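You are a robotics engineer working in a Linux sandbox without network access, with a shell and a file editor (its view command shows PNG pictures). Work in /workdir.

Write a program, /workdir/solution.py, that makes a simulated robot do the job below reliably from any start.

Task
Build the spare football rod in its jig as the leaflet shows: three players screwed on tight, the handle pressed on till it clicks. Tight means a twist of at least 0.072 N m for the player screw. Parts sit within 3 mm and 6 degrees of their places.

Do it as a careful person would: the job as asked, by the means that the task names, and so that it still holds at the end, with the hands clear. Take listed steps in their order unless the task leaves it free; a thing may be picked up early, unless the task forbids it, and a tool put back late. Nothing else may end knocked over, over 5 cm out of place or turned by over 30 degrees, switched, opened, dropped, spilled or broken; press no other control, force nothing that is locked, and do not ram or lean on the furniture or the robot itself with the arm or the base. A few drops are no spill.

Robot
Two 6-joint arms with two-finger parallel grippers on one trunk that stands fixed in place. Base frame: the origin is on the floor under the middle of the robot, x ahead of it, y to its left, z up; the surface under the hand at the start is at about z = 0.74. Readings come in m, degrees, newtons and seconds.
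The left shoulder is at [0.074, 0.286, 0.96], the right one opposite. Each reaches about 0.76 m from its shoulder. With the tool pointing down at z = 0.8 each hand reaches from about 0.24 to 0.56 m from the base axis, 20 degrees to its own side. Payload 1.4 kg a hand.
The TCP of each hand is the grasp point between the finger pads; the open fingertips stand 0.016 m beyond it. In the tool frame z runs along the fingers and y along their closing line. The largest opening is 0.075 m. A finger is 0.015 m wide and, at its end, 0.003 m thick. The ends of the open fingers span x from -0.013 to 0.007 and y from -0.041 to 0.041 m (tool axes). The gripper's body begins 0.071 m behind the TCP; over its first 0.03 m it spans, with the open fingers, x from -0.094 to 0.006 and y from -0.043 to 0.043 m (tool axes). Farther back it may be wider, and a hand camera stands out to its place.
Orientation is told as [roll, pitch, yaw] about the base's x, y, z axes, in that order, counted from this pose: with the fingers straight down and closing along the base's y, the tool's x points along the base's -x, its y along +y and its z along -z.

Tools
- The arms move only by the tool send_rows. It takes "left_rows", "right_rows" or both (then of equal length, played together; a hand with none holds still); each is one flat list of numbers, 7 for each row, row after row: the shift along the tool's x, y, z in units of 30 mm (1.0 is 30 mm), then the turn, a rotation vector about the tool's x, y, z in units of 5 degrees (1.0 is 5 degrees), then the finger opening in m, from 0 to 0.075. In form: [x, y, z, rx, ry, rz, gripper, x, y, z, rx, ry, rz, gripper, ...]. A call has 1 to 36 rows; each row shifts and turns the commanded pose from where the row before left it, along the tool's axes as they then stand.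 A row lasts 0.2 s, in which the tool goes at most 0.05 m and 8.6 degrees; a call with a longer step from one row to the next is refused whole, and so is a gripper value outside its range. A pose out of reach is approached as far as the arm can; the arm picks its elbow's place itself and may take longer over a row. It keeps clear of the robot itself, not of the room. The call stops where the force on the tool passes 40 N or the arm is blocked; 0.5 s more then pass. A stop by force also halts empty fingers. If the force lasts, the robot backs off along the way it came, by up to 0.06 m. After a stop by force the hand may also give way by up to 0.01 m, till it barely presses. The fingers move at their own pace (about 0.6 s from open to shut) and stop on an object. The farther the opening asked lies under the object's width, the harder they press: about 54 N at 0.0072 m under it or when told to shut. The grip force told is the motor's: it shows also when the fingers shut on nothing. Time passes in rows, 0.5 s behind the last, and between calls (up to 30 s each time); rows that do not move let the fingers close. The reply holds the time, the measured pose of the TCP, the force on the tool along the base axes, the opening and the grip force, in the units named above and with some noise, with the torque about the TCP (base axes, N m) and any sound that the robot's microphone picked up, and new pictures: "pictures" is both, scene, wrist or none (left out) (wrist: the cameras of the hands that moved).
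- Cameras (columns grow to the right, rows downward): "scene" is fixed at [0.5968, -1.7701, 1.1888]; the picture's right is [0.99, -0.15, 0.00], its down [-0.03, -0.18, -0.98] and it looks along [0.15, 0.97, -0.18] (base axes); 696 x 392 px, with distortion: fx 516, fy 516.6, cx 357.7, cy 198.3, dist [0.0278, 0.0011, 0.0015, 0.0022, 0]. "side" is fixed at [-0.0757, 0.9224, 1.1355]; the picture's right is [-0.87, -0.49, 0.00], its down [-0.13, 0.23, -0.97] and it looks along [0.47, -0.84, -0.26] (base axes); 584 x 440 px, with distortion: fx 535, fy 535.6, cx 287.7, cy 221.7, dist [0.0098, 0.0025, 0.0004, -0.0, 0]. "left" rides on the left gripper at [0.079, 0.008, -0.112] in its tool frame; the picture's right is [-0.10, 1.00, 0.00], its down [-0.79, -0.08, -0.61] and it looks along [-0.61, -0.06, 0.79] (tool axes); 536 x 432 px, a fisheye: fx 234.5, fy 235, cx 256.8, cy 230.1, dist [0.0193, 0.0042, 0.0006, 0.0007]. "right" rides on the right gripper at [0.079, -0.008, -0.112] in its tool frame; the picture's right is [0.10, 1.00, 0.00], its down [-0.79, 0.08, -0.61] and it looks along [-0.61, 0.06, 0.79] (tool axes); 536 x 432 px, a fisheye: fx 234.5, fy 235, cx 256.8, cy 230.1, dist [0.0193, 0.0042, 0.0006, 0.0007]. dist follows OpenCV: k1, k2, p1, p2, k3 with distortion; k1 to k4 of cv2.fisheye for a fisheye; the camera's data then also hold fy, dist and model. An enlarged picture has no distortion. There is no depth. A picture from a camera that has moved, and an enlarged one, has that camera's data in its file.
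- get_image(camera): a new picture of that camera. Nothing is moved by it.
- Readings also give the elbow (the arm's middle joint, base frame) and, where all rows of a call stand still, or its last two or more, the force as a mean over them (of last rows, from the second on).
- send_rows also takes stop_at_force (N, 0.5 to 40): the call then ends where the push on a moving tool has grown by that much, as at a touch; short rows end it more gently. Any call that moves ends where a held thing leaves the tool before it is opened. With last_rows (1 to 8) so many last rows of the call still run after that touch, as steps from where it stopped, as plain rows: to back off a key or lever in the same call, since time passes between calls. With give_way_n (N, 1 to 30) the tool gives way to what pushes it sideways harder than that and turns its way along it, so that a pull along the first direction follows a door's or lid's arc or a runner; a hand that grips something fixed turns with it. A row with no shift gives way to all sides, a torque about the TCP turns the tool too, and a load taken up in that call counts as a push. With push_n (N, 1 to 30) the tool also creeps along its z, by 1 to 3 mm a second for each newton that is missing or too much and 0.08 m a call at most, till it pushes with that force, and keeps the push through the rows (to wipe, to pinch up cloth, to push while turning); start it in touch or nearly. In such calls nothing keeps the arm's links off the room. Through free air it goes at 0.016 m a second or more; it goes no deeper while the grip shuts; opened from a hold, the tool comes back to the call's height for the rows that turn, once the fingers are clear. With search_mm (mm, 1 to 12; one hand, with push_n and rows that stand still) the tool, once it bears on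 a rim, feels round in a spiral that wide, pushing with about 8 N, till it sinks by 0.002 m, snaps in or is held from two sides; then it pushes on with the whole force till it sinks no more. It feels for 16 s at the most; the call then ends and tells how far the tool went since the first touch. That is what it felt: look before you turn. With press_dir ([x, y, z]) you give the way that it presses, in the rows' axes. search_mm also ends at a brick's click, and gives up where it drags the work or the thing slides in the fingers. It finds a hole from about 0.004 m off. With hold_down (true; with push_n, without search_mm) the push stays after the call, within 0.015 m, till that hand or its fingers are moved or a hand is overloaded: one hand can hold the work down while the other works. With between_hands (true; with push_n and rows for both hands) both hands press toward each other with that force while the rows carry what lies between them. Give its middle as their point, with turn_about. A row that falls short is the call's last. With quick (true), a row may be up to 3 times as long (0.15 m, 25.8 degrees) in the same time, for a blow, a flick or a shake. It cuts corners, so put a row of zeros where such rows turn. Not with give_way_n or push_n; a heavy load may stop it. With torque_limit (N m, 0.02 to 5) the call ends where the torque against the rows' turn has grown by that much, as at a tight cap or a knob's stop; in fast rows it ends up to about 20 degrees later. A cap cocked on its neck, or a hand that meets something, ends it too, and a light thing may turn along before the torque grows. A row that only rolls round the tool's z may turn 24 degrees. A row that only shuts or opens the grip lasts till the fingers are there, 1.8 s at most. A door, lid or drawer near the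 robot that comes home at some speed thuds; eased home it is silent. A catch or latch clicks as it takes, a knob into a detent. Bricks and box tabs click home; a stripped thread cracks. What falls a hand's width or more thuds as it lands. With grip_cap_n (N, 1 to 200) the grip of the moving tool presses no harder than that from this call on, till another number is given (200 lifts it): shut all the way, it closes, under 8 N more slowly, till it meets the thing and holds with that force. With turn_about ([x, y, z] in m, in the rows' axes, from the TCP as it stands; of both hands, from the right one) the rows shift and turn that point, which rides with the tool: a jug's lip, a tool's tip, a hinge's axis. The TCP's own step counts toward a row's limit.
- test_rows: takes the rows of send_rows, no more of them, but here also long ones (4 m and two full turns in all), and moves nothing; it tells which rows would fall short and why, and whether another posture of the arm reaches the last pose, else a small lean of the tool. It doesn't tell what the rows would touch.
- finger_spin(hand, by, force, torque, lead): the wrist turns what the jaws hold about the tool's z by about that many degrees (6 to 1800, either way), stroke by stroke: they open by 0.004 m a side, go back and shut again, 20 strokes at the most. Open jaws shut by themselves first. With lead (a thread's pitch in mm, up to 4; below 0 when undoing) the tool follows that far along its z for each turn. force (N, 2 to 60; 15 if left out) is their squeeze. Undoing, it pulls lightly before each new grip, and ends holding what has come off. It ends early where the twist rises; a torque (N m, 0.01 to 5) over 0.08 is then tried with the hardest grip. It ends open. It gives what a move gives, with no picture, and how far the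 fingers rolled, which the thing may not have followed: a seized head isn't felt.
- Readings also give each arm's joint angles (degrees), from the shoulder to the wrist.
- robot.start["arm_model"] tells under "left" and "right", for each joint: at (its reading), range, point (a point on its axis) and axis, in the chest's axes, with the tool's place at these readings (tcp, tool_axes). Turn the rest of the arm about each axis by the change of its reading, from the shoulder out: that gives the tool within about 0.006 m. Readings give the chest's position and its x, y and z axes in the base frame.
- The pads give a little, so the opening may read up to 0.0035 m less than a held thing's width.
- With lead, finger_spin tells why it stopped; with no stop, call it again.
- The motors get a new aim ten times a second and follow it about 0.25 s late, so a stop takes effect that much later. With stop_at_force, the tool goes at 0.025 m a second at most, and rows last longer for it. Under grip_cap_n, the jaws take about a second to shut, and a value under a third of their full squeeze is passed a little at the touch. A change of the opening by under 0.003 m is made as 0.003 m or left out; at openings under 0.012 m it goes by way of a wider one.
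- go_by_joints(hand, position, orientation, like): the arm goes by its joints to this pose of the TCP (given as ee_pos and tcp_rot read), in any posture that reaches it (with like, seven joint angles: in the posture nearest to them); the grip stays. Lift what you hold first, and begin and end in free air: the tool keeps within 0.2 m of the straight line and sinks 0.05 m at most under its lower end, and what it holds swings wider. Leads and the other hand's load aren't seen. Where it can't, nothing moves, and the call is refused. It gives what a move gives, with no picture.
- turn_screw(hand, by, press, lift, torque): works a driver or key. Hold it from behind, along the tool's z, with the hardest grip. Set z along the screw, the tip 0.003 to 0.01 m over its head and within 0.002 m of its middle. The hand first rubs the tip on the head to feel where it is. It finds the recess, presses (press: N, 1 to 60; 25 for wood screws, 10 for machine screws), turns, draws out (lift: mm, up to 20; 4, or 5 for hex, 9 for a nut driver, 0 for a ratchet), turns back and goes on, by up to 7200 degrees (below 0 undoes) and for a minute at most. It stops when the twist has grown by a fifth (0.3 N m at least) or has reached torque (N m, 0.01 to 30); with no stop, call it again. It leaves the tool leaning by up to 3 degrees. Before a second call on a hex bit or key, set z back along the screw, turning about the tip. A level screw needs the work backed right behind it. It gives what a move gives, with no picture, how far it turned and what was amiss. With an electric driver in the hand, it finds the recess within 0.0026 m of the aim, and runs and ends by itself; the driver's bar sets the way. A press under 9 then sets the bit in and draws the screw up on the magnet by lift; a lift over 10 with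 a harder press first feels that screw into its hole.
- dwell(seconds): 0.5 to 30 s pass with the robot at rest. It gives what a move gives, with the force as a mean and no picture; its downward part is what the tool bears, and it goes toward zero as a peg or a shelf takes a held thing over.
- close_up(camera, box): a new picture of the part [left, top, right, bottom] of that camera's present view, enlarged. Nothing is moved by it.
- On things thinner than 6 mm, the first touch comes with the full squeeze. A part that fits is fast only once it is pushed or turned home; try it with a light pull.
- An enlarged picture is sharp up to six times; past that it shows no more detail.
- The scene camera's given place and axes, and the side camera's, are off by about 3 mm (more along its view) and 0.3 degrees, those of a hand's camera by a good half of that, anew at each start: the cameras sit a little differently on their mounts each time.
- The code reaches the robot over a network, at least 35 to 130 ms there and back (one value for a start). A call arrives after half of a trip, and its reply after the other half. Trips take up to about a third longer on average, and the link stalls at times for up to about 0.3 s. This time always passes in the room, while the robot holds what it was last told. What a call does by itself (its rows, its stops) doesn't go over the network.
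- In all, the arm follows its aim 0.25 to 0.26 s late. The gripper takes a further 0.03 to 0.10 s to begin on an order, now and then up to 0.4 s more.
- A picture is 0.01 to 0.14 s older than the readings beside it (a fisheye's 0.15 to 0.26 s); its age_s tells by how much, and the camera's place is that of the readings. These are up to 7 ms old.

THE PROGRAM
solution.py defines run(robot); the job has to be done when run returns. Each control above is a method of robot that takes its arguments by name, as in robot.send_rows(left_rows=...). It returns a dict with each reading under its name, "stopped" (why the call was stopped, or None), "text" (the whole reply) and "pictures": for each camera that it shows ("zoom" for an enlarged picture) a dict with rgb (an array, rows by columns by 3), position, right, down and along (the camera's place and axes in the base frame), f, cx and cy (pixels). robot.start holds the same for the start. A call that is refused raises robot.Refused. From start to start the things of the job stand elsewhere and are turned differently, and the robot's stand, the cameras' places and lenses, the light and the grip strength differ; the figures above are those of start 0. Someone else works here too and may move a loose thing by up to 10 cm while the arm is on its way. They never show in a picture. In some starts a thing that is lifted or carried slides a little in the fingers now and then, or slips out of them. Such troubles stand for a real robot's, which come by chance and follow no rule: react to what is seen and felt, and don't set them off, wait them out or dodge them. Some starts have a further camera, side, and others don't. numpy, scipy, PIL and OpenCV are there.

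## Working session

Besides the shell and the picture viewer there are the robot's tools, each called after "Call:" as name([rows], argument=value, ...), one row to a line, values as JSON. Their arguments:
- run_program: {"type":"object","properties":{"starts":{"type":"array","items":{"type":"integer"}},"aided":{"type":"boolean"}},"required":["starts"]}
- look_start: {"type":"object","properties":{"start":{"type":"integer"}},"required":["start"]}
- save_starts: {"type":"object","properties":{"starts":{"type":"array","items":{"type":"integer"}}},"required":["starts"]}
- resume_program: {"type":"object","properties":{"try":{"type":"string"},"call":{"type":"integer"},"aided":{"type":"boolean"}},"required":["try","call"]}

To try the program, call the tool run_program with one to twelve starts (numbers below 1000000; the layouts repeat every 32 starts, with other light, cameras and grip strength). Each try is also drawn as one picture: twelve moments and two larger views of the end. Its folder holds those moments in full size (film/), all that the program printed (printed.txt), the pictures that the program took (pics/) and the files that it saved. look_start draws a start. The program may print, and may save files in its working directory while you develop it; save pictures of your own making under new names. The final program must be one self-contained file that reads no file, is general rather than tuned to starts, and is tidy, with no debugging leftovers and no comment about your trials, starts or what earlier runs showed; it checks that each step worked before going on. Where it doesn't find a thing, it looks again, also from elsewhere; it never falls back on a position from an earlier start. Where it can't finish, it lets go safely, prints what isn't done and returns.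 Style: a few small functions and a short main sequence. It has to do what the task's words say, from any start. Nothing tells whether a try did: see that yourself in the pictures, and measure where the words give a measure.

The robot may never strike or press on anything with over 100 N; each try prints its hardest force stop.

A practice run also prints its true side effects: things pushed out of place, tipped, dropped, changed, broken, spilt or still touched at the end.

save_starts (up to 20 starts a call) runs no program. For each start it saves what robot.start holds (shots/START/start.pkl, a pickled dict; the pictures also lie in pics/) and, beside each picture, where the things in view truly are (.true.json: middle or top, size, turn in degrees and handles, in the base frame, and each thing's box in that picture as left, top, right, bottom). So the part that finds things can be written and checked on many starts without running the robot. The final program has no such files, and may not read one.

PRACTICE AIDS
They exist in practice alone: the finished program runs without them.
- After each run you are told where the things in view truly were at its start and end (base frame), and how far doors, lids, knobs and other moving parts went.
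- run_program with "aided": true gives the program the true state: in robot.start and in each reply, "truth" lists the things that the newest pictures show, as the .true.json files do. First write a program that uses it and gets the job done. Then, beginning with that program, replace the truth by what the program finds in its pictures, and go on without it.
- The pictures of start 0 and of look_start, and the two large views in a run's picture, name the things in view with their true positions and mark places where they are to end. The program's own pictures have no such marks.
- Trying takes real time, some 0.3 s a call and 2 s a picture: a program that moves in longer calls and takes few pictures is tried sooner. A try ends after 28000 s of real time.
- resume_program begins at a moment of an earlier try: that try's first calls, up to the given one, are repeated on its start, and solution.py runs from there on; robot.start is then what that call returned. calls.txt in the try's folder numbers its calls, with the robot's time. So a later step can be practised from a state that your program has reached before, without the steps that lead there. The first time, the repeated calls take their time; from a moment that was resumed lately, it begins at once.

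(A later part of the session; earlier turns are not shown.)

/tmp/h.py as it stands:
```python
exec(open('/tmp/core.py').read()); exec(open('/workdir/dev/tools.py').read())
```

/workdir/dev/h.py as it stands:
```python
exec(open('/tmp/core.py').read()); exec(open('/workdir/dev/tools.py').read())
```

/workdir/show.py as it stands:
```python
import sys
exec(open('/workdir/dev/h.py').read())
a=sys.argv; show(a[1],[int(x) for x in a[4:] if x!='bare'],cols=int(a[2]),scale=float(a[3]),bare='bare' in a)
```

```bash
cd /workdir; sed -n 331,390p runs/052_start106/notes.txt | cut -c1-150; echo; sed -n 484,495p runs/052_start106/notes.txt | cut -c1-150; grep -A16 "STEP 2 the" runs/052_start106/notes.txt | cut -c1-90; echo; grep -A16 "STEP 2 the" runs/052_start103/notes.txt | cut -c1-90; sed -n 144,177p runs/052_start103/notes.txt | cut -c1-150
```

```text
[510] STEP 12 setting the middle screw clock 714.1 811.4
[513] v115 fix jig 0.97 (-1.4 0.2 -2.3 | -0.1 0.4 -0.1) moved [-1.4  0.2 -2.3 -0.1  0.4 -0.1]
[513] v115 near screw 0.44 (77.1 -203.4 -39.2 | 0.0 4.3 -110.1) moved [-1.9  0.4  0.1  0.2  0.  -4. ]
[516] v116 fix jig 0.87 (2.6 -0.2 -0.1 | -0.1 -0.4 0.0) moved [ 2.6 -0.2 -0.1 -0.1 -0.4  0. ]
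[516] v116 near screw 0.42 (77.1 -204.8 -39.2 | 0.0 4.3 -114.1) moved [-0.6  0.7  0.2  0.5 -0.  -8. ]
[516] v116 near screw 0.20 (32.6 -229.6 -9.2 | -0.0 4.3 53.9) moved [ 33.2 -35.   32.9 -12.2   0.2 159.5]
[518] v117 fix jig 0.91 (0.8 -0.1 -1.3 | -0.2 0.3 -0.2) moved [ 0.8 -0.1 -1.3 -0.2  0.3 -0.2]
[518] v117 near screw 0.45 (76.6 -205.3 -39.2 | 0.0 4.3 -114.1) moved [ 0.1  0.4  0.2  0.5 -0.  -8. ]
[518] v117 near screw 0.21 (32.1 -229.1 -9.2 | -0.0 4.3 53.9) moved [ 32.9 -35.6  32.9 -12.2   0.2 159.5]
[520] v118 fix jig 0.91 (0.5 0.1 -0.5 | -0.1 0.2 -0.1) moved [ 0.5  0.1 -0.5 -0.1  0.2 -0.1]
[520] v118 near screw 0.47 (76.6 -205.3 -39.2 | 0.0 4.3 -114.1) moved [ 0.1  0.4  0.2  0.5 -0.  -8. ]
[520] v118 near screw 0.22 (32.1 -230.1 -9.2 | -0.0 4.3 53.9) moved [ 33.8 -35.4  33.  -12.2   0.2 159.5]
[522] v119 fix jig 0.98 (0.1 0.3 0.9 | 0.1 0.2 -0.0) moved [ 0.1  0.3  0.9  0.1  0.2 -0. ]
[522] v119 near screw 0.40 (77.1 -204.4 -39.2 | 0.0 4.3 -110.1) moved [-0.9  0.7  0.2  0.2  0.  -4. ]
[522] v119 near screw 0.29 (50.7 -230.6 -9.2 | 0.0 4.4 169.9) moved [ 29.2 -17.3  32.6   6.2  -0.1 -83.8]
[522] TROUBLE setting the middle screw it is not where it was
[523] STEP 112 setting the middle screw clock 714.1 826.2
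[535] v123 fix jig 0.98 (1.2 -2.3 -0.4 | -0.2 -0.1 -0.3) moved [ 1.2 -2.3 -0.4 -0.2 -0.1 -0.3]
[538] v124 fix jig 0.92 (-1.4 -0.7 -3.0 | -0.3 0.0 0.2) moved [-1.4 -0.7 -3.  -0.3  0.   0.2]
[544] v126 fix jig 0.98 (1.6 0.3 0.1 | -0.2 0.2 -0.4) moved [ 1.6  0.3  0.1 -0.2  0.2 -0.4]
[547] v127 fix jig 0.97 (-0.1 2.2 4.1 | 0.7 0.0 -0.2) moved [-0.1  2.2  4.1  0.7  0.  -0.2]
[550] v128 fix jig 0.95 (-1.9 2.9 0.4 | 0.7 0.4 0.1) moved [-1.9  2.9  0.4  0.7  0.4  0.1]
[555] v129 fix jig 0.95 (-0.4 0.8 -0.4 | 0.1 0.1 0.1) moved [-0.4  0.8 -0.4  0.1  0.1  0.1]
[558] v130 fix jig 0.90 (0.5 -0.8 0.2 | -0.2 0.2 -0.1) moved [ 0.5 -0.8  0.2 -0.2  0.2 -0.1]
[561] v131 fix jig 0.95 (-0.3 3.1 -3.6 | 0.8 0.3 -0.1) moved [-0.3  3.1 -3.6  0.8  0.3 -0.1]
[567] v133 fix jig 0.95 (1.4 2.4 -2.2 | 0.6 0.2 0.1) moved [ 1.4  2.4 -2.2  0.6  0.2  0.1]
[572] v134 fix jig 0.95 (4.5 -1.3 -3.3 | -0.4 0.1 -0.6) moved [ 4.5 -1.3 -3.3 -0.4  0.1 -0.6]
[572] v134 near screw 0.48 (77.6 -203.7 -39.2 | 0.0 4.3 -108.0) moved [-1.6  0.4 -0.1 -0.3  0.   4. ]
[575] v135 near screw 0.08 (118.1 -457.8 -39.2 | 0.0 4.3 144.0) moved [-13.9  18.2  -1.1   3.6   0.  -47.9]
[578] v136 near screw 0.00 (50.5 -429.9 -39.2 | 0.0 4.3 -132.0) moved [  12.    15.9    0.9    8.8   -0.  -115.7]
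[581] v137 near screw 0.07 (155.1 -506.8 -39.2 | 0.0 4.3 144.0) moved [  53.4   -5.3    4.1   13.3    0.  -175.5]
[584] v138 near screw 0.04 (29.2 -436.9 -39.2 | 0.0 4.3 -168.0) moved [  9.1 -11.6   0.7  -1.8   0.   23.9]
[589] v139 fix jig 0.99 (-0.5 -1.0 -1.0 | -0.1 0.5 0.0) moved [-0.5 -1.  -1.  -0.1  0.5  0. ]
[589] v139 near screw 0.46 (-85.9 146.1 -9.2 | 0.0 4.3 -104.0) moved [ -50.7  -43.9   -3.9    7.9   -0.  -103.7]
[589] v139 near screw 0.00 (100.9 96.6 -39.2 | 0.0 4.3 -164.0) moved [ 137.8  -93.4  -19.6   12.4   -0.  -163.5]
[592] v140 fix jig 1.00 (-0.6 -1.9 1.6 | -0.5 0.1 -0.2) moved [-0.6 -1.9  1.6 -0.5  0.1 -0.2]
[592] v140 near screw 0.44 (-85.9 -60.4 -9.2 | 0.0 4.3 -104.0) moved [ -50.7  -60.4   -3.9    7.9   -0.  -103.7]
[592] v140 near screw 0.00 (104.2 -113.1 -39.2 | 0.0 4.3 168.0) moved [ 141.  -113.1  -19.4  -12.7    0.   167.5]
[595] v141 fix jig 0.99 (-1.5 -1.9 0.1 | -0.6 0.4 -0.1) moved [-1.5 -1.9  0.1 -0.5  0.4 -0.1]
[595] v141 near screw 0.47 (43.4 -163.4 -9.2 | 0.0 4.3 -76.0) moved [ 78.1  26.6   5.9   5.8   0.  -75.8]
[595] v141 near screw 0.77 (75.1 -202.6 -39.2 | 0.0 4.3 -96.0) moved [112.  -12.6 -21.6   7.3  -0.  -95.7]
[595] v141 refine screw 0.76 (77.4 -202.9 -39.2 | -0.9 4.2 -107.6) moved [  0.1   2.4  -0.   -0.   -0.  -11.6]
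[600] v142 fix jig 0.91 (2.7 -1.7 -3.3 | -0.4 0.1 -0.6) moved [ 2.7 -1.7 -3.3 -0.4  0.1 -0.6]
[600] v142 near screw 0.46 (77.0 -203.9 -39.2 | 0.0 4.3 -111.6) moved [ 1.  -0.1  0.1  1.2  0.1 -3.9]
[603] v143 fix jig 0.98 (0.2 1.4 2.1 | 0.2 0.0 0.2) moved [0.2 1.4 2.1 0.2 0.  0.2]
[603] v143 near screw 0.43 (76.5 -205.4 -39.2 | 0.0 4.3 -111.6) moved [ 2.6 -0.1  0.2  1.2  0.1 -3.9]
[603] v143 near screw 0.20 (36.0 -217.6 -9.2 | 0.0 4.3 -95.6) moved [ 24.2 -35.6  31.4  -0.    0.   12. ]
[605] v144 fix jig 0.92 (-0.5 -0.1 -0.4 | -0.2 0.2 0.1) moved [-0.5 -0.1 -0.4 -0.2  0.2  0.1]
[605] v144 near screw 0.45 (76.5 -205.4 -39.2 | 0.0 4.3 -111.6) moved [ 2.6 -0.1  0.2  1.2  0.1 -3.9]
[605] v144 near screw 0.20 (31.8 -229.4 -9.2 | -0.0 4.3 52.4) moved [ 36.7 -35.9  32.3 -11.8  -1.2 159.6]
[607] v145 fix jig 0.91 (0.8 -0.1 -0.7 | -0.2 0.3 -0.2) moved [ 0.8 -0.1 -0.7 -0.2  0.3 -0.2]
[607] v145 near screw 0.46 (76.0 -205.4 -39.2 | 0.0 4.3 -111.6) moved [ 2.8 -0.6  0.2  1.2  0.1 -3.9]
[607] v145 near screw 0.21 (31.8 -229.9 -9.2 | -0.0 4.3 52.4) moved [ 37.2 -35.8  32.3 -11.8  -1.2 159.6]
[610] v146 fix jig 1.00 (0.0 0.5 1.1 | 0.1 0.3 -0.0) moved [ 0.   0.5  1.1  0.1  0.3 -0. ]
[610] v146 near screw 0.38 (77.0 -204.9 -39.2 | 0.0 4.3 -111.6) moved [ 2.   0.2  0.2  1.2  0.1 -3.9]
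[610] v146 near screw 0.26 (50.2 -230.5 -9.2 | -0.0 4.4 168.4) moved [ 32.2 -18.1  32.2   7.    0.7 -83.7]
[610] TROUBLE setting the middle screw it is not where it was
[611] STEP 212 setting the middle screw clock 962.7 980.5
[626] v151 fix jig 0.92 (-0.4 -2.4 -2.4 | -0.4 0.2 0.0) moved [-0.4 -2.4 -2.4 -0.4  0.2  0. ]
[632] v153 fix jig 0.93 (1.1 0.7 -1.0 | -0.0 0.0 -0.3) moved [ 1.1  0.7 -1.  -0.   0.  -0.3]

[853] v219 near screw 0.35 (-72.0 260.6 -9.2 | 0.0 4.3 179.5) moved [ -1.2   8.5   0.1   6.3  -1.1 -99.8]
[853] v219 near screw 0.00 (-90.5 147.8 -39.2 | 0.0 4.3 -104.5) moved [108.8 -29.1 -21.1   0.3  -0.1 -24. ]
[856] v220 fix jig 0.96 (-2.0 1.0 -1.8 | 0.3 0.3 -0.2) moved [-2.   1.  -1.8  0.3  0.3 -0.2]
[856] v220 near screw 0.51 (-73.2 262.7 -9.2 | 0.0 4.3 -152.5) moved [ -3.4   7.7  -0.    4.   -0.7 -71.9]
[856] v220 refine screw 0.27 (-75.2 262.7 -9.4 | 0.3 4.3 -149.2) moved [ 1.8 -0.9 -0.  -0.  -0.   3.3]
[856] PLAN 4.2 left screw (-73.2 262.7 -9.2 | 0.0 4.3 -152.5) grip (5.7 -0.0 12.1 | 0.0 9.4 180.0) 0.021 to (0.0 0.0 45.0 | 180.0 66.0 -60.0) True
[863] grip off [-1.  -0.   0.9  0.4 -0.3 -0. ] q [  9.  51.  76.  54.  -0. -18.]
[864] width 0.0105
[866] least [16, 36] left
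[868] STOPPED stopped in row 11 (left hand): the held thing left the tool; the commanded pose is now the measured one
[869] TROUBLE setting the middle screw the arm was stopped: stopped in row 11 (left hand): the held thing left the tool; the commanded pose is now the
[870] STEP 512 setting the middle screw clock 1434.3 1373.2
[103] STEP 2 the left back half clock 159.6 191.7
[103]    jig (0.0 0.0 0.0 | 0.0 0.0 0.0)
[103]    rrod (128.6 10.9 -22.1 | -0.3 0.3 90.4)
[103]    leaflet (213.6 -90.5 -44.0 | 0.0 0.0 -4.0)
[103]    back (-131.5 -18.0 -30.0 | 0.0 0.0 -64.0)
[103]    back (-133.0 210.0 -30.0 | 0.0 0.0 104.0)
[103]    back (-59.5 330.0 -30.0 | 0.0 0.0 16.0)
[103]    front (-151.0 -144.0 -44.0 | 0.0 0.0 -56.0)
[103]    front (-136.0 -285.0 -44.0 | 0.0 0.0 80.0)
[103]    front (-104.5 -483.0 -44.0 | 0.0 0.0 -152.0)
[103]    handle (56.0 -364.5 -28.5 | 0.0 0.0 90.0)
[103]    driver (47.0 364.5 -29.0 | 0.0 0.0 18.0)
[103]    tblock (46.3 -488.0 26.0 | -0.7 0.6 -0.3)
[103]    sblock (-60.8 -329.5 -23.8 | 0.1 -0.3 -0.3)
[103]    screw (-43.6 -411.1 -39.2 | -0.0 4.4 167.9)
[103]    screw (-201.1 -280.8 -39.3 | 0.3 4.3 71.3)
[103]    screw (76.2 -205.1 -39.4 | 0.1 4.3 -106.0)

[91] STEP 2 the left back half clock 146.5 163.9
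[91]    jig (0.0 0.0 0.0 | 0.0 0.0 0.0)
[91]    rrod (110.5 80.0 -22.3 | -0.6 0.2 89.9)
[91]    leaflet (215.0 -84.5 -44.0 | 0.0 0.0 -5.0)
[91]    back (-164.5 370.5 -30.0 | 0.0 0.0 88.0)
[91]    back (-112.0 90.0 -30.0 | 0.0 0.0 72.0)
[91]    front (-127.0 -190.5 -44.0 | 0.0 0.0 80.0)
[91]    front (-136.0 -55.5 -44.0 | 0.0 0.0 80.0)
[91]    front (-122.5 -549.0 -44.0 | 0.0 0.0 -64.0)
[91]    back (155.0 -42.0 -30.0 | 0.0 0.0 -96.0)
[91]    handle (98.0 -351.0 -28.5 | 0.0 0.0 108.0)
[91]    driver (-68.5 327.0 -29.0 | 0.0 0.0 21.0)
[91]    tblock (51.2 -487.3 28.1 | -0.4 0.1 -0.5)
[91]    sblock (-61.8 -331.9 -23.8 | 0.0 -0.1 -0.4)
[91]    screw (-208.1 -332.2 -39.2 | 0.1 4.4 1.3)
[91]    screw (2.8 -310.1 -39.2 | 0.1 4.4 77.4)
[91]    screw (167.8 -250.4 -39.2 | -0.4 4.4 174.4)
[236] STEP 4 the middle back half clock 332.9 172.8
[239] v65 refine back 0.90 (160.9 -44.3 -31.1 | -0.6 -1.2 -90.4) moved [ 1.7  6.1 -1.1 -0.5 -1.2  5.6]
[239] PUSH OUT left (160.9 -44.3 -31.1 | -0.6 -1.2 -90.4) (185.3 -24.2 -28.4 | 35.6 -10.2 -112.2) [-1.    0.01  0.  ]
[243] v66 refine back 0.96 (159.3 -45.0 -30.8 | -0.5 -0.9 -89.8) moved [ 0.8 -1.6  0.2  0.1  0.2  0.6]
[254] v67 fix jig 1.00 (0.2 -1.8 0.6 | -0.3 0.2 -0.2) moved [ 0.2 -1.8  0.6 -0.3  0.2 -0.2]
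[254] v67 refine back 0.95 (132.7 -42.9 -31.3 | -0.6 -0.8 -92.1) moved [-2.  -2.  -0.5 -0.2  0.1 -2.3]
[254] TROUBLE the middle back half no hand gets at it
[255] STEP 104 the middle back half clock 361.8 172.8
[257] v68 fix jig 1.00 (-0.1 -0.8 0.3 | -0.2 0.2 0.2) moved [-0.1 -0.8  0.3 -0.2  0.2  0.2]
[257] v68 refine back 0.96 (132.8 -42.6 -31.1 | -0.7 -0.9 -92.0) moved [-0.3  0.1  0.3 -0.1 -0.   0. ]
[257] TROUBLE the middle back half no hand gets at it
[258] STEP 204 the middle back half clock 365.5 172.8
[260] v69 fix jig 1.00 (0.3 0.5 -0.2 | 0.0 0.0 -0.2) moved [ 0.3  0.5 -0.2  0.   0.  -0.2]
[260] v69 refine back 0.98 (132.8 -42.7 -30.9 | -0.8 -0.8 -92.2) moved [ 0.1 -0.1  0.1 -0.   0.1 -0.1]
[260] TROUBLE the middle back half no hand gets at it
[261] STEP 304 the middle back half clock 369.1 172.8
[275] v73 fix jig 0.98 (-1.7 2.3 1.9 | 0.2 -0.0 0.2) moved [-1.7  2.3  1.9  0.2 -0.   0.2]
[278] v74 fix jig 0.89 (-0.8 0.2 -1.3 | -0.1 -0.2 0.2) moved [-0.8  0.2 -1.3 -0.1 -0.2  0.2]
[284] v76 fix jig 0.91 (1.2 0.1 -1.9 | -0.3 -0.1 -0.3) moved [ 1.2  0.1 -1.9 -0.3 -0.1 -0.3]
[287] v77 fix jig 0.97 (-0.6 3.5 2.1 | 0.4 0.2 -0.1) moved [-0.6  3.5  2.1  0.4  0.2 -0.1]
[292] v78 fix jig 1.00 (0.5 1.3 -0.8 | 0.2 0.1 -0.1) moved [ 0.5  1.3 -0.8  0.2  0.1 -0.1]
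[295] v79 fix jig 0.90 (1.4 0.1 -1.6 | 0.1 -0.5 0.2) moved [ 1.4  0.1 -1.6  0.1 -0.5  0.2]
[298] v80 fix jig 0.92 (-2.0 2.3 -1.6 | 0.5 0.1 -0.1) moved [-2.   2.3 -1.6  0.5  0.1 -0.1]
[301] v81 fix jig 0.97 (-1.0 2.2 -4.1 | 0.8 0.3 -0.1) moved [-1.   2.2 -4.1  0.8  0.3 -0.1]
[310] v84 fix jig 1.00 (1.6 -1.3 0.7 | -0.2 -0.0 0.2) moved [ 1.6 -1.3  0.7 -0.2 -0.   0.2]
[310] v84 near back 0.00 (-92.0 80.0 0.0 | 0.0 0.0 -180.0) moved [ -72. -110.    0.   -0.   -0. -180.]
[310] v84 near back 0.00 (-130.0 80.0 -30.0 | 0.0 0.0 -180.0) moved [-110. -110.  -30.   -0.   -0. -180.]
[313] v85 fix jig 0.99 (0.0 -1.9 0.1 | -0.4 0.1 -0.2) moved [ 0.  -1.9  0.1 -0.4  0.1 -0.2]
[313] v85 near back 0.00 (-92.0 -110.0 0.0 | 0.0 0.0 -180.0) moved [ -72. -110.    0.   -0.   -0. -180.]
[313] v85 near back 0.08 (89.0 -15.5 -30.0 | 0.0 0.0 -156.0) moved [ 109.   -15.5  -30.    -0.    -0.  -156. ]
[316] v86 fix jig 0.93 (0.4 -2.4 -0.4 | -0.4 0.3 -0.1) moved [ 0.4 -2.4 -0.4 -0.4  0.3 -0.1]
[316] v86 near back 0.00 (-92.0 -173.5 0.0 | 0.0 0.0 44.0) moved [-72.   16.5   0.    0.    0.   44. ]
[316] v86 near back 0.00 (-130.0 -300.0 -30.0 | 0.0 0.0 -180.0) moved [-110. -110.  -30.   -0.   -0. -180.]
[316] TROUBLE the middle back half the part was not found
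```

```bash
cd /workdir; cat src/c_shapes.py | sed -n 60,180p; cat dev/tools.py | head -60
```

```text
    shape.solid((-47, -15, -6.4), (47, 15, 6.4))
    shape.solid((-47, -10.9, -10.9), (47, 10.9, 10.9))
    shape.solid((-47, -6.4, -15), (47, 6.4, 15))
    return shape


def rod_shape():
    """The rod, from its middle hole, with the plain end to x. It mirrors the room: only its holes and its ring show well."""
    shape = Shape(1.5)
    shape.solid((-330, -7.4, -3), (270, 7.4, 3))
    shape.solid((-330, -5.6, -5.6), (270, 5.6, 5.6))
    shape.solid((-330, -3, -7.4), (270, 3, 7.4))
    shape.tube((-284.6, 0, 0), (-274.7, 0, 0), 8, RED)
    out = turn(X, np.arange(0, 360, 12.0))[:, :3, 1]
    for x, away in ((-284.6, -X), (-274.7, X)):
        shape.add(x * X + 8 * out, np.cross(X, out), out, unit(out + 0.01 * away), 0, RED)
    away = turn(Z, np.arange(0, 360, 15.0))[:, :3, 0]
    out = away * Y * 3 / 8 + np.sqrt(1 - (away[:, 1:2] * 3 / 8) ** 2) * Z
    for x in np.array(NESTS) / MM:
        shape.add(8 * out + (x + 3 * away) * X, unit(np.cross(out, away)), out, unit(out + 0.01 * away), 0, ANY)
    return shape


def tube_shape(shape):
    """Adds the whole length of the rod's outline to a shape."""
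    shape.tube((-328, 0, 0), (268, 0, 0), 8, ANY, 4)
    for x, away in ((-330, -X), (270, X)):
        shape.ring((x, 0, 0), 6.8, away)
    return shape


def end_shape():
    """The end of the rod that stands out of the jig, in the jig's frame."""
    shape = Shape(2)
    shape.tube((0, -328.5, 0), (0, -240, 0), 8)
    shape.tube((0, -284.6, 0), (0, -274.7, 0), 8, RED, 0.7)
    shape.ring((0, -330, 0), 6.8, -Y, ANY, 48)
    out = turn(Y, np.arange(0, 360, 8.0))[:, :3, 0]
    for y, away in ((-284.6, -Y), (-274.7, Y)):
        shape.add(y * Y + 8 * out, np.cross(Y, out), out, unit(out + 0.01 * away), 0, RED)
    return shape


def rest_shape(shape):
    """Adds the rod's rest to a shape, in the frame of the rod that lies in it."""
    shape.box((-230, -16, -22), (170, 16, -18), 1.5, WARM, 4)
    for x, side in itertools.product((-230, 150), (1, -1)):
        shape.box((x, side * 8, -18), (x + 20, side * 16, 0.9), 0.5, WARM)
    return shape


def screw_shape():
    """A screw, from the top of its head, with the tip to x."""
    shape = Shape(1)
    shape.tube((1, 0, 0), (4, 0, 0), 4.45, ANY, 0.5)
    shape.tube((4.5, 0, 0), (30.3, 0, 0), 2.4, ANY, 0.7)
    for x, radius, normal, tone in ((0, 3.4, -X, ANY), (4, 4.45, X, ANY), (31, 1.85, X, STEEL)):
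        shape.ring((x, 0, 0), radius, normal, tone, 24)
    shape.solid((0.3, -3.3, -3.3), (3.9, 3.3, 3.3))
    shape.solid((4, -1.8, -1.8), (30.8, 1.8, 1.8))
    return shape


def block_shape(*boxes, tone=WARM):
    shape = Shape(4)
    for low, high in boxes:
        shape.box(low, high, 0, tone)
    return shape


def tips_shape(opening):
    """The fingertips as the hand's own camera sees them."""
    shape = Shape(1)
    for side in (1, -1):
        y = side * opening / MM / 2
        shape.edge((6, y + side * 3, 14), (6, y + side * 6.5, -10), X, side * Y, 0, DARK)
        shape.edge((6, y + side * 0.5, 16), (6, y + side * 2.5, 16), X, Z, 0, DARK, 0.25)
        shape.edge((-8, y, 13), (-30, y, -9), -side * Y, Z - X, 0, DARK)
    return shape


JIG, BACK, FRONT, HANDLE, SCREW = jig_shape(), half_shape(-1), half_shape(1), handle_shape(), screw_shape()
ROD_HOME = turn(Z, 90)
ROD, ROD_END, ROD_REST = rod_shape(), end_shape(), rest_shape(Shape())
RESTING_ROD, LOOSE_ROD = rest_shape(rod_shape()), tube_shape(rod_shape())
SCREW_BLOCK = block_shape(((-20, -50, -20), (20, 50, 0)))
TOOL_BLOCK = block_shape(((-52, -35, -70), (52, 35, 0)))
TOOL_BLOCK.solid((-23, -23, 0), (23, 23, 162))
SCREWDRIVER = block_shape(((-50, -17, -15), (55, 17, 17)), ((55, -7, -15), (160, 7, 4)))
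LEAFLET = block_shape(*(((20 * k, -222, 0), (200, 222, 35 * k + 25)) for k in range(8)))
UNSEEN = block_shape(((-300, -750, 0), (250, 650, 40)), ((230, -750, 0), (400, 650, 270)), ((0, -560, 0), (130, -400, 235)))
FINGER = np.array([(x, y, z) for z, back, thick in ((16, -6, 3), (-12, -34, 6.5), (-35, -63, 15), (-44, -94, 19), (-71, -94, 30))
                   for x in (6, back) for y in (0, thick)]) * MM
PALM = np.array(list(itertools.product((-94, 6), (-62, 62), (-71, -130)))) * MM
CAMERA = np.array([79, 0, -112]) * MM


def grid(low, high, step):
    """Points on the faces of a box."""
    points = np.array(list(itertools.product(*(np.linspace(a, b, int(np.ceil((b - a) / step)) + 1) for a, b in zip(low, high)))))
    return points[(np.isclose(points, low) | np.isclose(points, high)).any(1)]


def finger_skin(heights):
    back, thick = (np.interp(-np.array(heights) * MM, -FINGER[3::4, 2], FINGER[3::4, k]) for k in (0, 1))
    return np.array([(x, y, z * MM) for z, b, t in zip(heights, back, thick) for x in np.linspace(6 * MM, b, 4) for y in (0, t)])


BLADE, SHANK = finger_skin((16, 13, 10, 6, 2, -3, -8, -14)), finger_skin((-21, -28, -35, -40, -44, -55, -66))
WRIST = np.vstack([grid((-0.094, -0.048, -0.105), (0.006, 0.048, -0.071), 0.034), grid((-0.08, -0.038, -0.2), (-0.008, 0.038, -0.13), 0.038),
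                   CAMERA + grid((-0.012, -0.02, -0.012), (0.012, 0.02, 0.012), 0.024), CAMERA - (0.04, 0, 0)])
FOREARM = grid((-0.095, -0.039, 0.07), (-0.025, 0.039, 0.28), 0.04)
WRIST_MOTOR = grid((-0.1, -0.033, 0.04), (0.038, 0.033, 0.11), 0.047)


def finger(side, opening, points=FINGER):
    return (points + opening / 2 * Y) * (1, side, 1)
import pickle, glob, sys
from PIL import Image
np.set_printoptions(precision=3, suppress=True, linewidth=200)
def draw(view, items, scale=1, text=''):
    im = cv2.resize(view.lens['rgb'], None, fx=scale, fy=scale, interpolation=cv2.INTER_CUBIC)
    im[cv2.resize(view.free, im.shape[1::-1], interpolation=cv2.INTER_NEAREST) == 0, 2] //= 2
    for it in items:
        P, uv, n, tone = outline(view, *it)
        for u, t in zip(uv, tone):
            cv2.circle(im, tuple(int(x) for x in ((u + 0.5) * scale - 0.5) * 16), 12, (255, 0, 0) if t.any() else (0, 255, 0), -1, cv2.LINE_AA, 4)
    cv2.putText(im, text, (5, 18), 0, 0.55, (255, 255, 0), 2)
    return im
def sheet(ims, out, cols=2, scale=1):
    if scale != 1: ims = [cv2.resize(i, None, fx=scale, fy=scale, interpolation=cv2.INTER_AREA) for i in ims]
    h = max(i.shape[0] for i in ims); w = max(i.shape[1] for i in ims)
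    M = np.zeros((h * ((len(ims) + cols - 1) // cols), w * cols, 3), np.uint8)
    for k, i in enumerate(ims): M[k // cols * h:k // cols * h + i.shape[0], k % cols * w:k % cols * w + i.shape[1]] = i
    Image.fromarray(M).save(out)
def mm(T):
    d = untwist(T); return np.r_[d[:3] * 1000, np.degrees(d[3:])].round(1)
COL = [(200,0,0),(0,150,0),(0,0,220),(200,140,0),(160,0,160),(0,160,160),(0,0,0)]
def plot(series, title='', size=(430, 300), xs=None):
    im = np.full((size[1], size[0], 3), 255, np.uint8)
    lo = min(np.nanmin(s) for s in series); hi = max(np.nanmax(s) for s in series) + 1e-9
    xs = xs if xs is not None else [np.arange(len(s)) for s in series]
    x0 = min(np.min(x) for x in xs); x1 = max(np.max(x) for x in xs) + 1e-9
    f = lambda x, y: np.c_[40 + (np.asarray(x) - x0) / (x1 - x0) * (size[0] - 50), size[1] - 15 - (np.asarray(y) - lo) / (hi - lo) * (size[1] - 35)].astype(np.int32)
    for v in np.linspace(lo, hi, 6):
        p = f([x0, x1], [v, v]); cv2.line(im, tuple(map(int, p[0])), tuple(map(int, p[1])), (220,) * 3); cv2.putText(im, '%.2f' % v, (0, int(p[0, 1])), 0, 0.35, (0, 0, 0))
    for k, (x, s) in enumerate(zip(xs, series)):
        cv2.polylines(im, [f(x, s)], False, COL[k % 7], 1, cv2.LINE_AA)
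    cv2.putText(im, title + '  x:%.1f..%.1f' % (x0, x1), (60, 12), 0, 0.45, (0, 0, 0)); return im
def load(run, numbers=None):
    out = pickle.load(open(f'/workdir/runs/{run}/log.pkl', 'rb'))
    pics = sorted((p for p in glob.glob(f'/workdir/runs/{run}/pics/*.png') if '/000_' not in p), key=lambda p: int(p.split('/')[-1].split('_')[0]))
    if out and 'pic' in out[-1] and 0 < len(pics) - out[-1]['pic'] - 1 < 3 and len(open(f'/workdir/runs/{run}/notes.txt').readline().split('STEP 0')) == 1: pics = pics[len(pics) - out[-1]['pic'] - 1:]
    for k, r in enumerate(out):
        if numbers is not None and k not in numbers: continue
        if 'pic' in r:
            r['lens']['rgb'] = np.array(Image.open(pics[r['pic']]).convert('RGB'))
            v = View(r['lens'], r['eye']); v.free = cv2.imdecode(r['free'], 0)
        else:
            v = View(r['lens'], r['eye']); v.free = np.unpackbits(r['free'])[:v.free.size].reshape(v.free.shape)
        r['view'] = v
    return out
def bundle(make, par, free, obs, rounds=4):
    """obs: [view, T, others]"""
    for it in range(rounds):
        shape = make(par); H = np.zeros((len(free),) * 2); g = np.zeros(len(free)); ss = nn = 0
        shapes = [make({**par, k: par[k] + 1e-6}) for k in free]
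        for o in obs:
            o[1], share, _ = fit(o[0], shape, o[1], doubt(3, 3), o[2], rough=False)
            if share < 0.35: continue
            P, uv, n, tone = outline(o[0], shape, o[1], o[2])
            off, st = peaks(o[0], uv, n, tone, 5)
            w = st * np.exp(-0.5 * (off / (2.5 if it < rounds / 2 else 1.2)) ** 2); w /= w.sum(1, keepdims=True) + .15
            r = (w * off).sum(1) / (w.sum(1) + 1e-9); w = w.sum(1)
            Jp = np.einsum('ni,nij->nj', n, motion(o[0], o[1], P, uv))
            us = [outline(o[0], s, o[1], o[2])[1] for s in shapes]
            if any(len(u) != len(uv) for u in us): print('skip'); continue
```

```bash
cd /workdir; python3 show.py 052_start106 3 0.6 115 141 134 220 bare; cp /tmp/a.png /tmp/b.png; python3 show.py 052_start103 3 0.6 65 67 77 bare; python3 - <<'E'
from PIL import Image
a,b=Image.open('/tmp/b.png'),Image.open('/tmp/a.png')
m=Image.new('RGB',(max(a.width,b.width),a.height+b.height)); m.paste(a,(0,0)); m.paste(b,(0,a.height)); m.save('/tmp/a.png')
E
```

```text
(no output)
```

View /tmp/a.png

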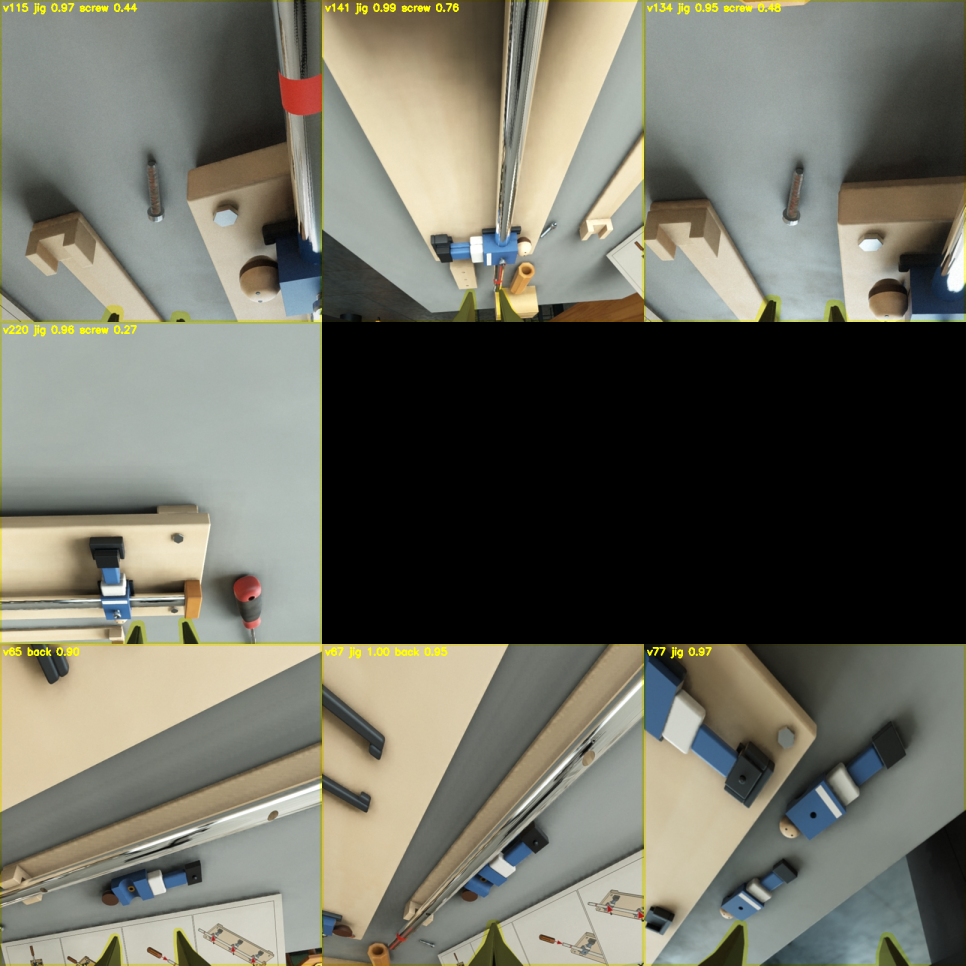

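```bash
cd /workdir
sed -n 1,58p src/c_shapes.py; grep -n -E "BOARD_NEAR *=|BOARD_NEAR,|^NEAR|TABLE *[,=].*=|def hand_at|def upward" -A0 src/*.py | head; sed -n '/^def hand_at/,/^def /p' src/*.py | head -20; grep -E "through|rrod" runs/052_start102/notes.txt | head -8 | cut -c1-140; grep -E "through|rrod|roll" runs/052_start98/notes.txt | head -14 | cut -c1-140;  grep -E "through|rrod" runs/042_start39/notes.txt | head -8 | cut -c1-140
```

```text
# ---------------------------------------------------------------- the things' shapes

def jig_shape():
    shape = Shape(3)
    for y in np.array(NESTS) / MM:
        for side in (1, -1):
            shape.box((-21.9, y + side * 15.5, -14), (22.45, y + side * 20.4, -8.75), 0.9, DARK)
            shape.box((17.55, y + side * 11.4, -14), (22.45, y + side * 15.5, -8.75), 0.9, DARK)
            shape.box((-76.55, y + side * 11.5, -14), (-62.15, y + side * 15.95, -2.75), 0.9, DARK)
        shape.box((-81.45, y - 15.95, -14), (-76.55, y + 15.95, -2.75), 0.9, DARK)
        shape.box((-76.55, y - 11, -14), (-58, y + 11, -8), 0.7, DARK)
    for y in (-222, 246):
        shape.solid((-93, y, -44), (50, y + 32, -32))
    shape.box((-92, -234.9, -32), (50, 289.9, -14), 1.6, ANY, 6)
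    shape.box((-19.8, 270.8, -14), (20, 287.9, 13.8), 1.5, WARM)
    return shape


def half_shape(up):
    """A player's front (up = 1) or back (-1) half, from the rod's line on its parting face, head to x."""
    shape, top = Shape(), up * 14
    shape.box((-76, -10.9, 0), (-61.4, 10.9, up * 8), 0.2, DARK)
    shape.box((-61.4, -7.75, 0), (-37.1, 7.75, up * 6.6), 1.4, BLUE)
    shape.box((-37.1, -12.5, 0), (-22.2, 12.5, up * 10.5), 1.7, LIGHT)
    shape.solid((-22.2, -15, up * 8.2), (17, 15, top))
    shape.solid((17, -8, 0), (34, 8, up * 7))
    for x, out in ((-22.2, -X), (17, X)):
        groove = out[0] * 8.2
        shape.solid((x, -15, 0), (groove, 15, top))
        shape.edge((x, -15, 0), (x, 15, 0), out, -up * Z, 0, BLUE)
        shape.edge((x, -15, top), (x, 15, top), out, up * Z, 0, BLUE)
        shape.edge((groove, -15, 0), (groove, 15, 0), -out, -up * Z)
        for side in (1, -1):
            shape.edge((x, side * 15, 0), (x, side * 15, top), out, side * Y, 0, BLUE)
            shape.edge((x, side * 15, 0), (groove, side * 15, 0), -up * Z, side * Y, 0, BLUE)
    for side in (1, -1):
        shape.edge((-22.2, side * 15, top), (17, side * 15, top), up * Z, side * Y, 0, BLUE)
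    if up > 0:
        shape.ring((0, 0, 14), 2.7, Z, DARK, 16, hole=True)
        for x, out in ((-18.7, -X), (-13.4, X)):
            shape.edge((x, -14, 14), (x, 14, 14), Z, Z + 0.01 * out, 0, LIGHT, 1.5)
    else:
        shape.ring((0, 0, -7.7), 3.8, Z, WARM, 16, hole=True)
        shape.ring((26.1, 0, 0), 9.85, Z, ANY, 24)
    return shape


def handle_shape():
    """The handle, from its middle, with the bore to x."""
    shape = Shape(3)
    sides = turn(X, np.arange(-1, 8) * 45.0)[:, :3, 1]
    corners = turn(X, np.arange(9) * 45.0 - 22.5)[:, :3, 1] / np.cos(np.pi / 8)
    for before, side, a, b in zip(sides, sides[1:], corners, corners[1:]):
        shape.edge(15.6 * a - 45.9 * X, 15.6 * a + 48.1 * X, before, side, 0, WARM, 5)
        for out, length, radius in ((X, 48.1, 14.2), (-X, 45.9, 12)):
            shape.edge(15.6 * a + length * out, 15.6 * b + length * out, side, side + out, 0, WARM)
src/a_geometry.py:21:TABLE, BOARD = -44 * MM, -14 * MM
src/a_geometry.py:22:NEAR, FAR = np.array([-0.22, -0.63]), np.array([0.3, 0.53])
src/a_geometry.py:23:BOARD_NEAR, BOARD_FAR = np.array([-0.092, -0.235]), np.array([0.05, 0.29])
--
src/a_geometry.py:107:def upward(T):
--
src/a_geometry.py:112:def hand_at(tip, yaw=0, tilt=0, lean=0):
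--
src/f_find.py:84:    near, far = (BOARD_NEAR, BOARD_FAR) if floor == BOARD else (NEAR, FAR + 0.1 * X[:2])
--
def hand_at(tip, yaw=0, tilt=0, lean=0):
    """The tool's pose with its fingertips at `tip`; tilt leans it over its camera, lean along its jaws."""
    return pose(p=tip) @ turn(Z, yaw) @ turn(X, lean) @ turn(Y, -np.asarray(tilt)) @ pose(DOWN) @ shift(z=-TIP)


# ---------------------------------------------------------------- kinematics

TIP = 16 * MM
SHOULDERS = {'left': (0.06, 0.3, 0.96), 'right': (0.06, -0.3, 0.96)}
UPPER, FORE, CRANK = 0.264, np.hypot(0.06, 0.245), np.arctan2(0.06, 0.245)
LINKS = ((Z, (0, 0, 0)), (Y, (0.02, 0, 0)), (Y, (0, 0, UPPER)), (Y, (-0.06, 0, 0.245)), (-X, (0, 0, 0.074)), (Z, (0, 0, 0)))
FLANGE = np.array([0.044, 0, 0.1663])
LIMITS = np.array([[-100, -30, 28, -84, -84, -115], [100, 110, 162, 85, 84, 115]])


def frames(q):
[91]    rrod (139.6 52.7 -21.7 | -0.4 -0.2 85.7)
[270] v68 refine rrod 0.73 (139.5 53.4 -22.4 | -0.3 -0.2 85.9) moved [ 0.7  0.1 -0.7  0.1 -0.   0.2]
[270] PLAN 2.0 left rrod (139.5 53.4 -22.4 | -0.3 -0.2 85.9) grip (-36.0 4.0 6.9 | 30.0 0.0 180.0) 0.024 to (0.0 0.0 0.0 | 0.0 0.0 90.0) Tru
[276] v69 refine rrod 0.53 (138.9 52.9 -22.4 | -0.3 -0.2 86.0) moved [-0.6  0.6  0.   0.  -0.   0.1]
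[278] v70 refine rrod 0.81 (138.9 51.8 -22.1 | -0.4 -0.3 85.9) moved [-1.1 -0.1  0.3 -0.  -0.  -0.1]
[311] through (182.1 53.5 -38.8 | 0.0 0.5 86.4) [0.78 0.79 0.75 0.93 0.91 0.93 0.78 0.78 0.73 0.94 0.95 0.94]
[311] through (182.3 53.4 -38.9 | 0.0 0.5 86.4) [0.76 0.77 0.75 0.93 0.92 0.94 0.78 0.77 0.74 0.93 0.95 0.93]
[311] through (180.8 52.2 -37.9 | -0.1 0.1 87.0) [0.71 0.68 0.72 0.93 0.84 0.89 0.65 0.75 0.76 0.93 0.92 0.93]
[93]    rrod (151.1 86.6 -22.8 | -0.2 0.2 88.9)
[226] v61 refine rrod 0.75 (151.1 86.4 -24.7 | -0.1 0.1 89.1) moved [-0.3 -0.  -1.9  0.  -0.1  0.2]
[226] PLAN 1.7 left rrod (151.1 86.4 -24.7 | -0.1 0.1 89.1) grip (-36.0 3.4 7.3 | 25.0 0.0 180.0) 0.024 to (0.0 0.0 0.0 | 0.0 0.0 90.0) True
[234] v62 refine rrod 0.56 (149.9 85.8 -24.7 | 0.0 0.0 89.2) moved [-0.6  1.3 -0.   0.1 -0.1  0. ]
[236] v63 refine rrod 0.76 (150.1 86.7 -24.6 | 0.1 0.0 89.3) moved [ 1.  -0.2  0.2  0.1  0.   0.1]
[271] through (155.6 87.6 -22.1 | 0.2 -0.0 89.3) [0.89 0.92 0.82 0.89 0.88 0.91 0.93 0.9  0.74 0.89 0.89 0.91]
[271] through (155.6 87.6 -22.1 | 0.2 -0.0 89.3) [0.93 0.93 0.8  0.9  0.89 0.91 0.93 0.9  0.74 0.89 0.89 0.91]
[271] through (155.6 87.6 -22.1 | 0.2 -0.0 89.3) [0.87 0.89 0.73 0.89 0.89 0.91 0.94 0.9  0.75 0.89 0.89 0.91]
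[271] through (155.6 87.6 -22.0 | 0.2 -0.0 89.3) [0.84 0.86 0.69 0.89 0.89 0.91 0.94 0.9  0.76 0.89 0.89 0.91]
[278] roll 6 -0.75 61.44152
[348] through (2.8 4.7 -3.0 | -0.0 0.6 89.7) [0.84 0.78 0.68 0.62 0.   0.   0.79 0.75 0.72 0.76 0.77 0.77]
[348] through (1.7 3.4 -1.4 | 0.1 -0.0 90.0) [0.86 0.7  0.74 0.75 0.78 0.81 0.78 0.76 0.75 0.78 0.75 0.82]
[348] through (2.2 2.3 -2.1 | 0.1 0.1 90.0) [0.86 0.77 0.66 0.75 0.8  0.76 0.76 0.74 0.75 0.78 0.77 0.77]
[348] through (1.7 3.0 -1.3 | 0.1 0.0 90.0) [0.83 0.78 0.8  0.79 0.77 0.78 0.78 0.77 0.78 0.79 0.76 0.82]
[93]    rrod (110.3 80.1 -22.2 | -0.4 0.0 89.9)
[242] v59 refine rrod 0.80 (110.9 80.9 -22.8 | -0.4 -0.1 90.1) moved [ 0.8 -0.6 -0.6  0.  -0.1  0.1]
[242] PLAN 1.1 left rrod (110.9 80.9 -22.8 | -0.4 -0.1 90.1) grip (-36.0 2.1 7.7 | 15.0 0.0 180.0) 0.024 to (0.0 -6.0 0.0 | 0.0 0.0 90.0) Tr
[248] v60 refine rrod 0.72 (110.1 84.7 -21.8 | -0.4 -0.1 90.1) moved [ 3.8  0.8  1.  -0.   0.   0. ]
[250] v61 refine rrod 0.64 (110.0 89.9 -21.7 | -0.4 -0.1 90.1) moved [ 5.2  0.1  0.1 -0.  -0.   0. ]
```

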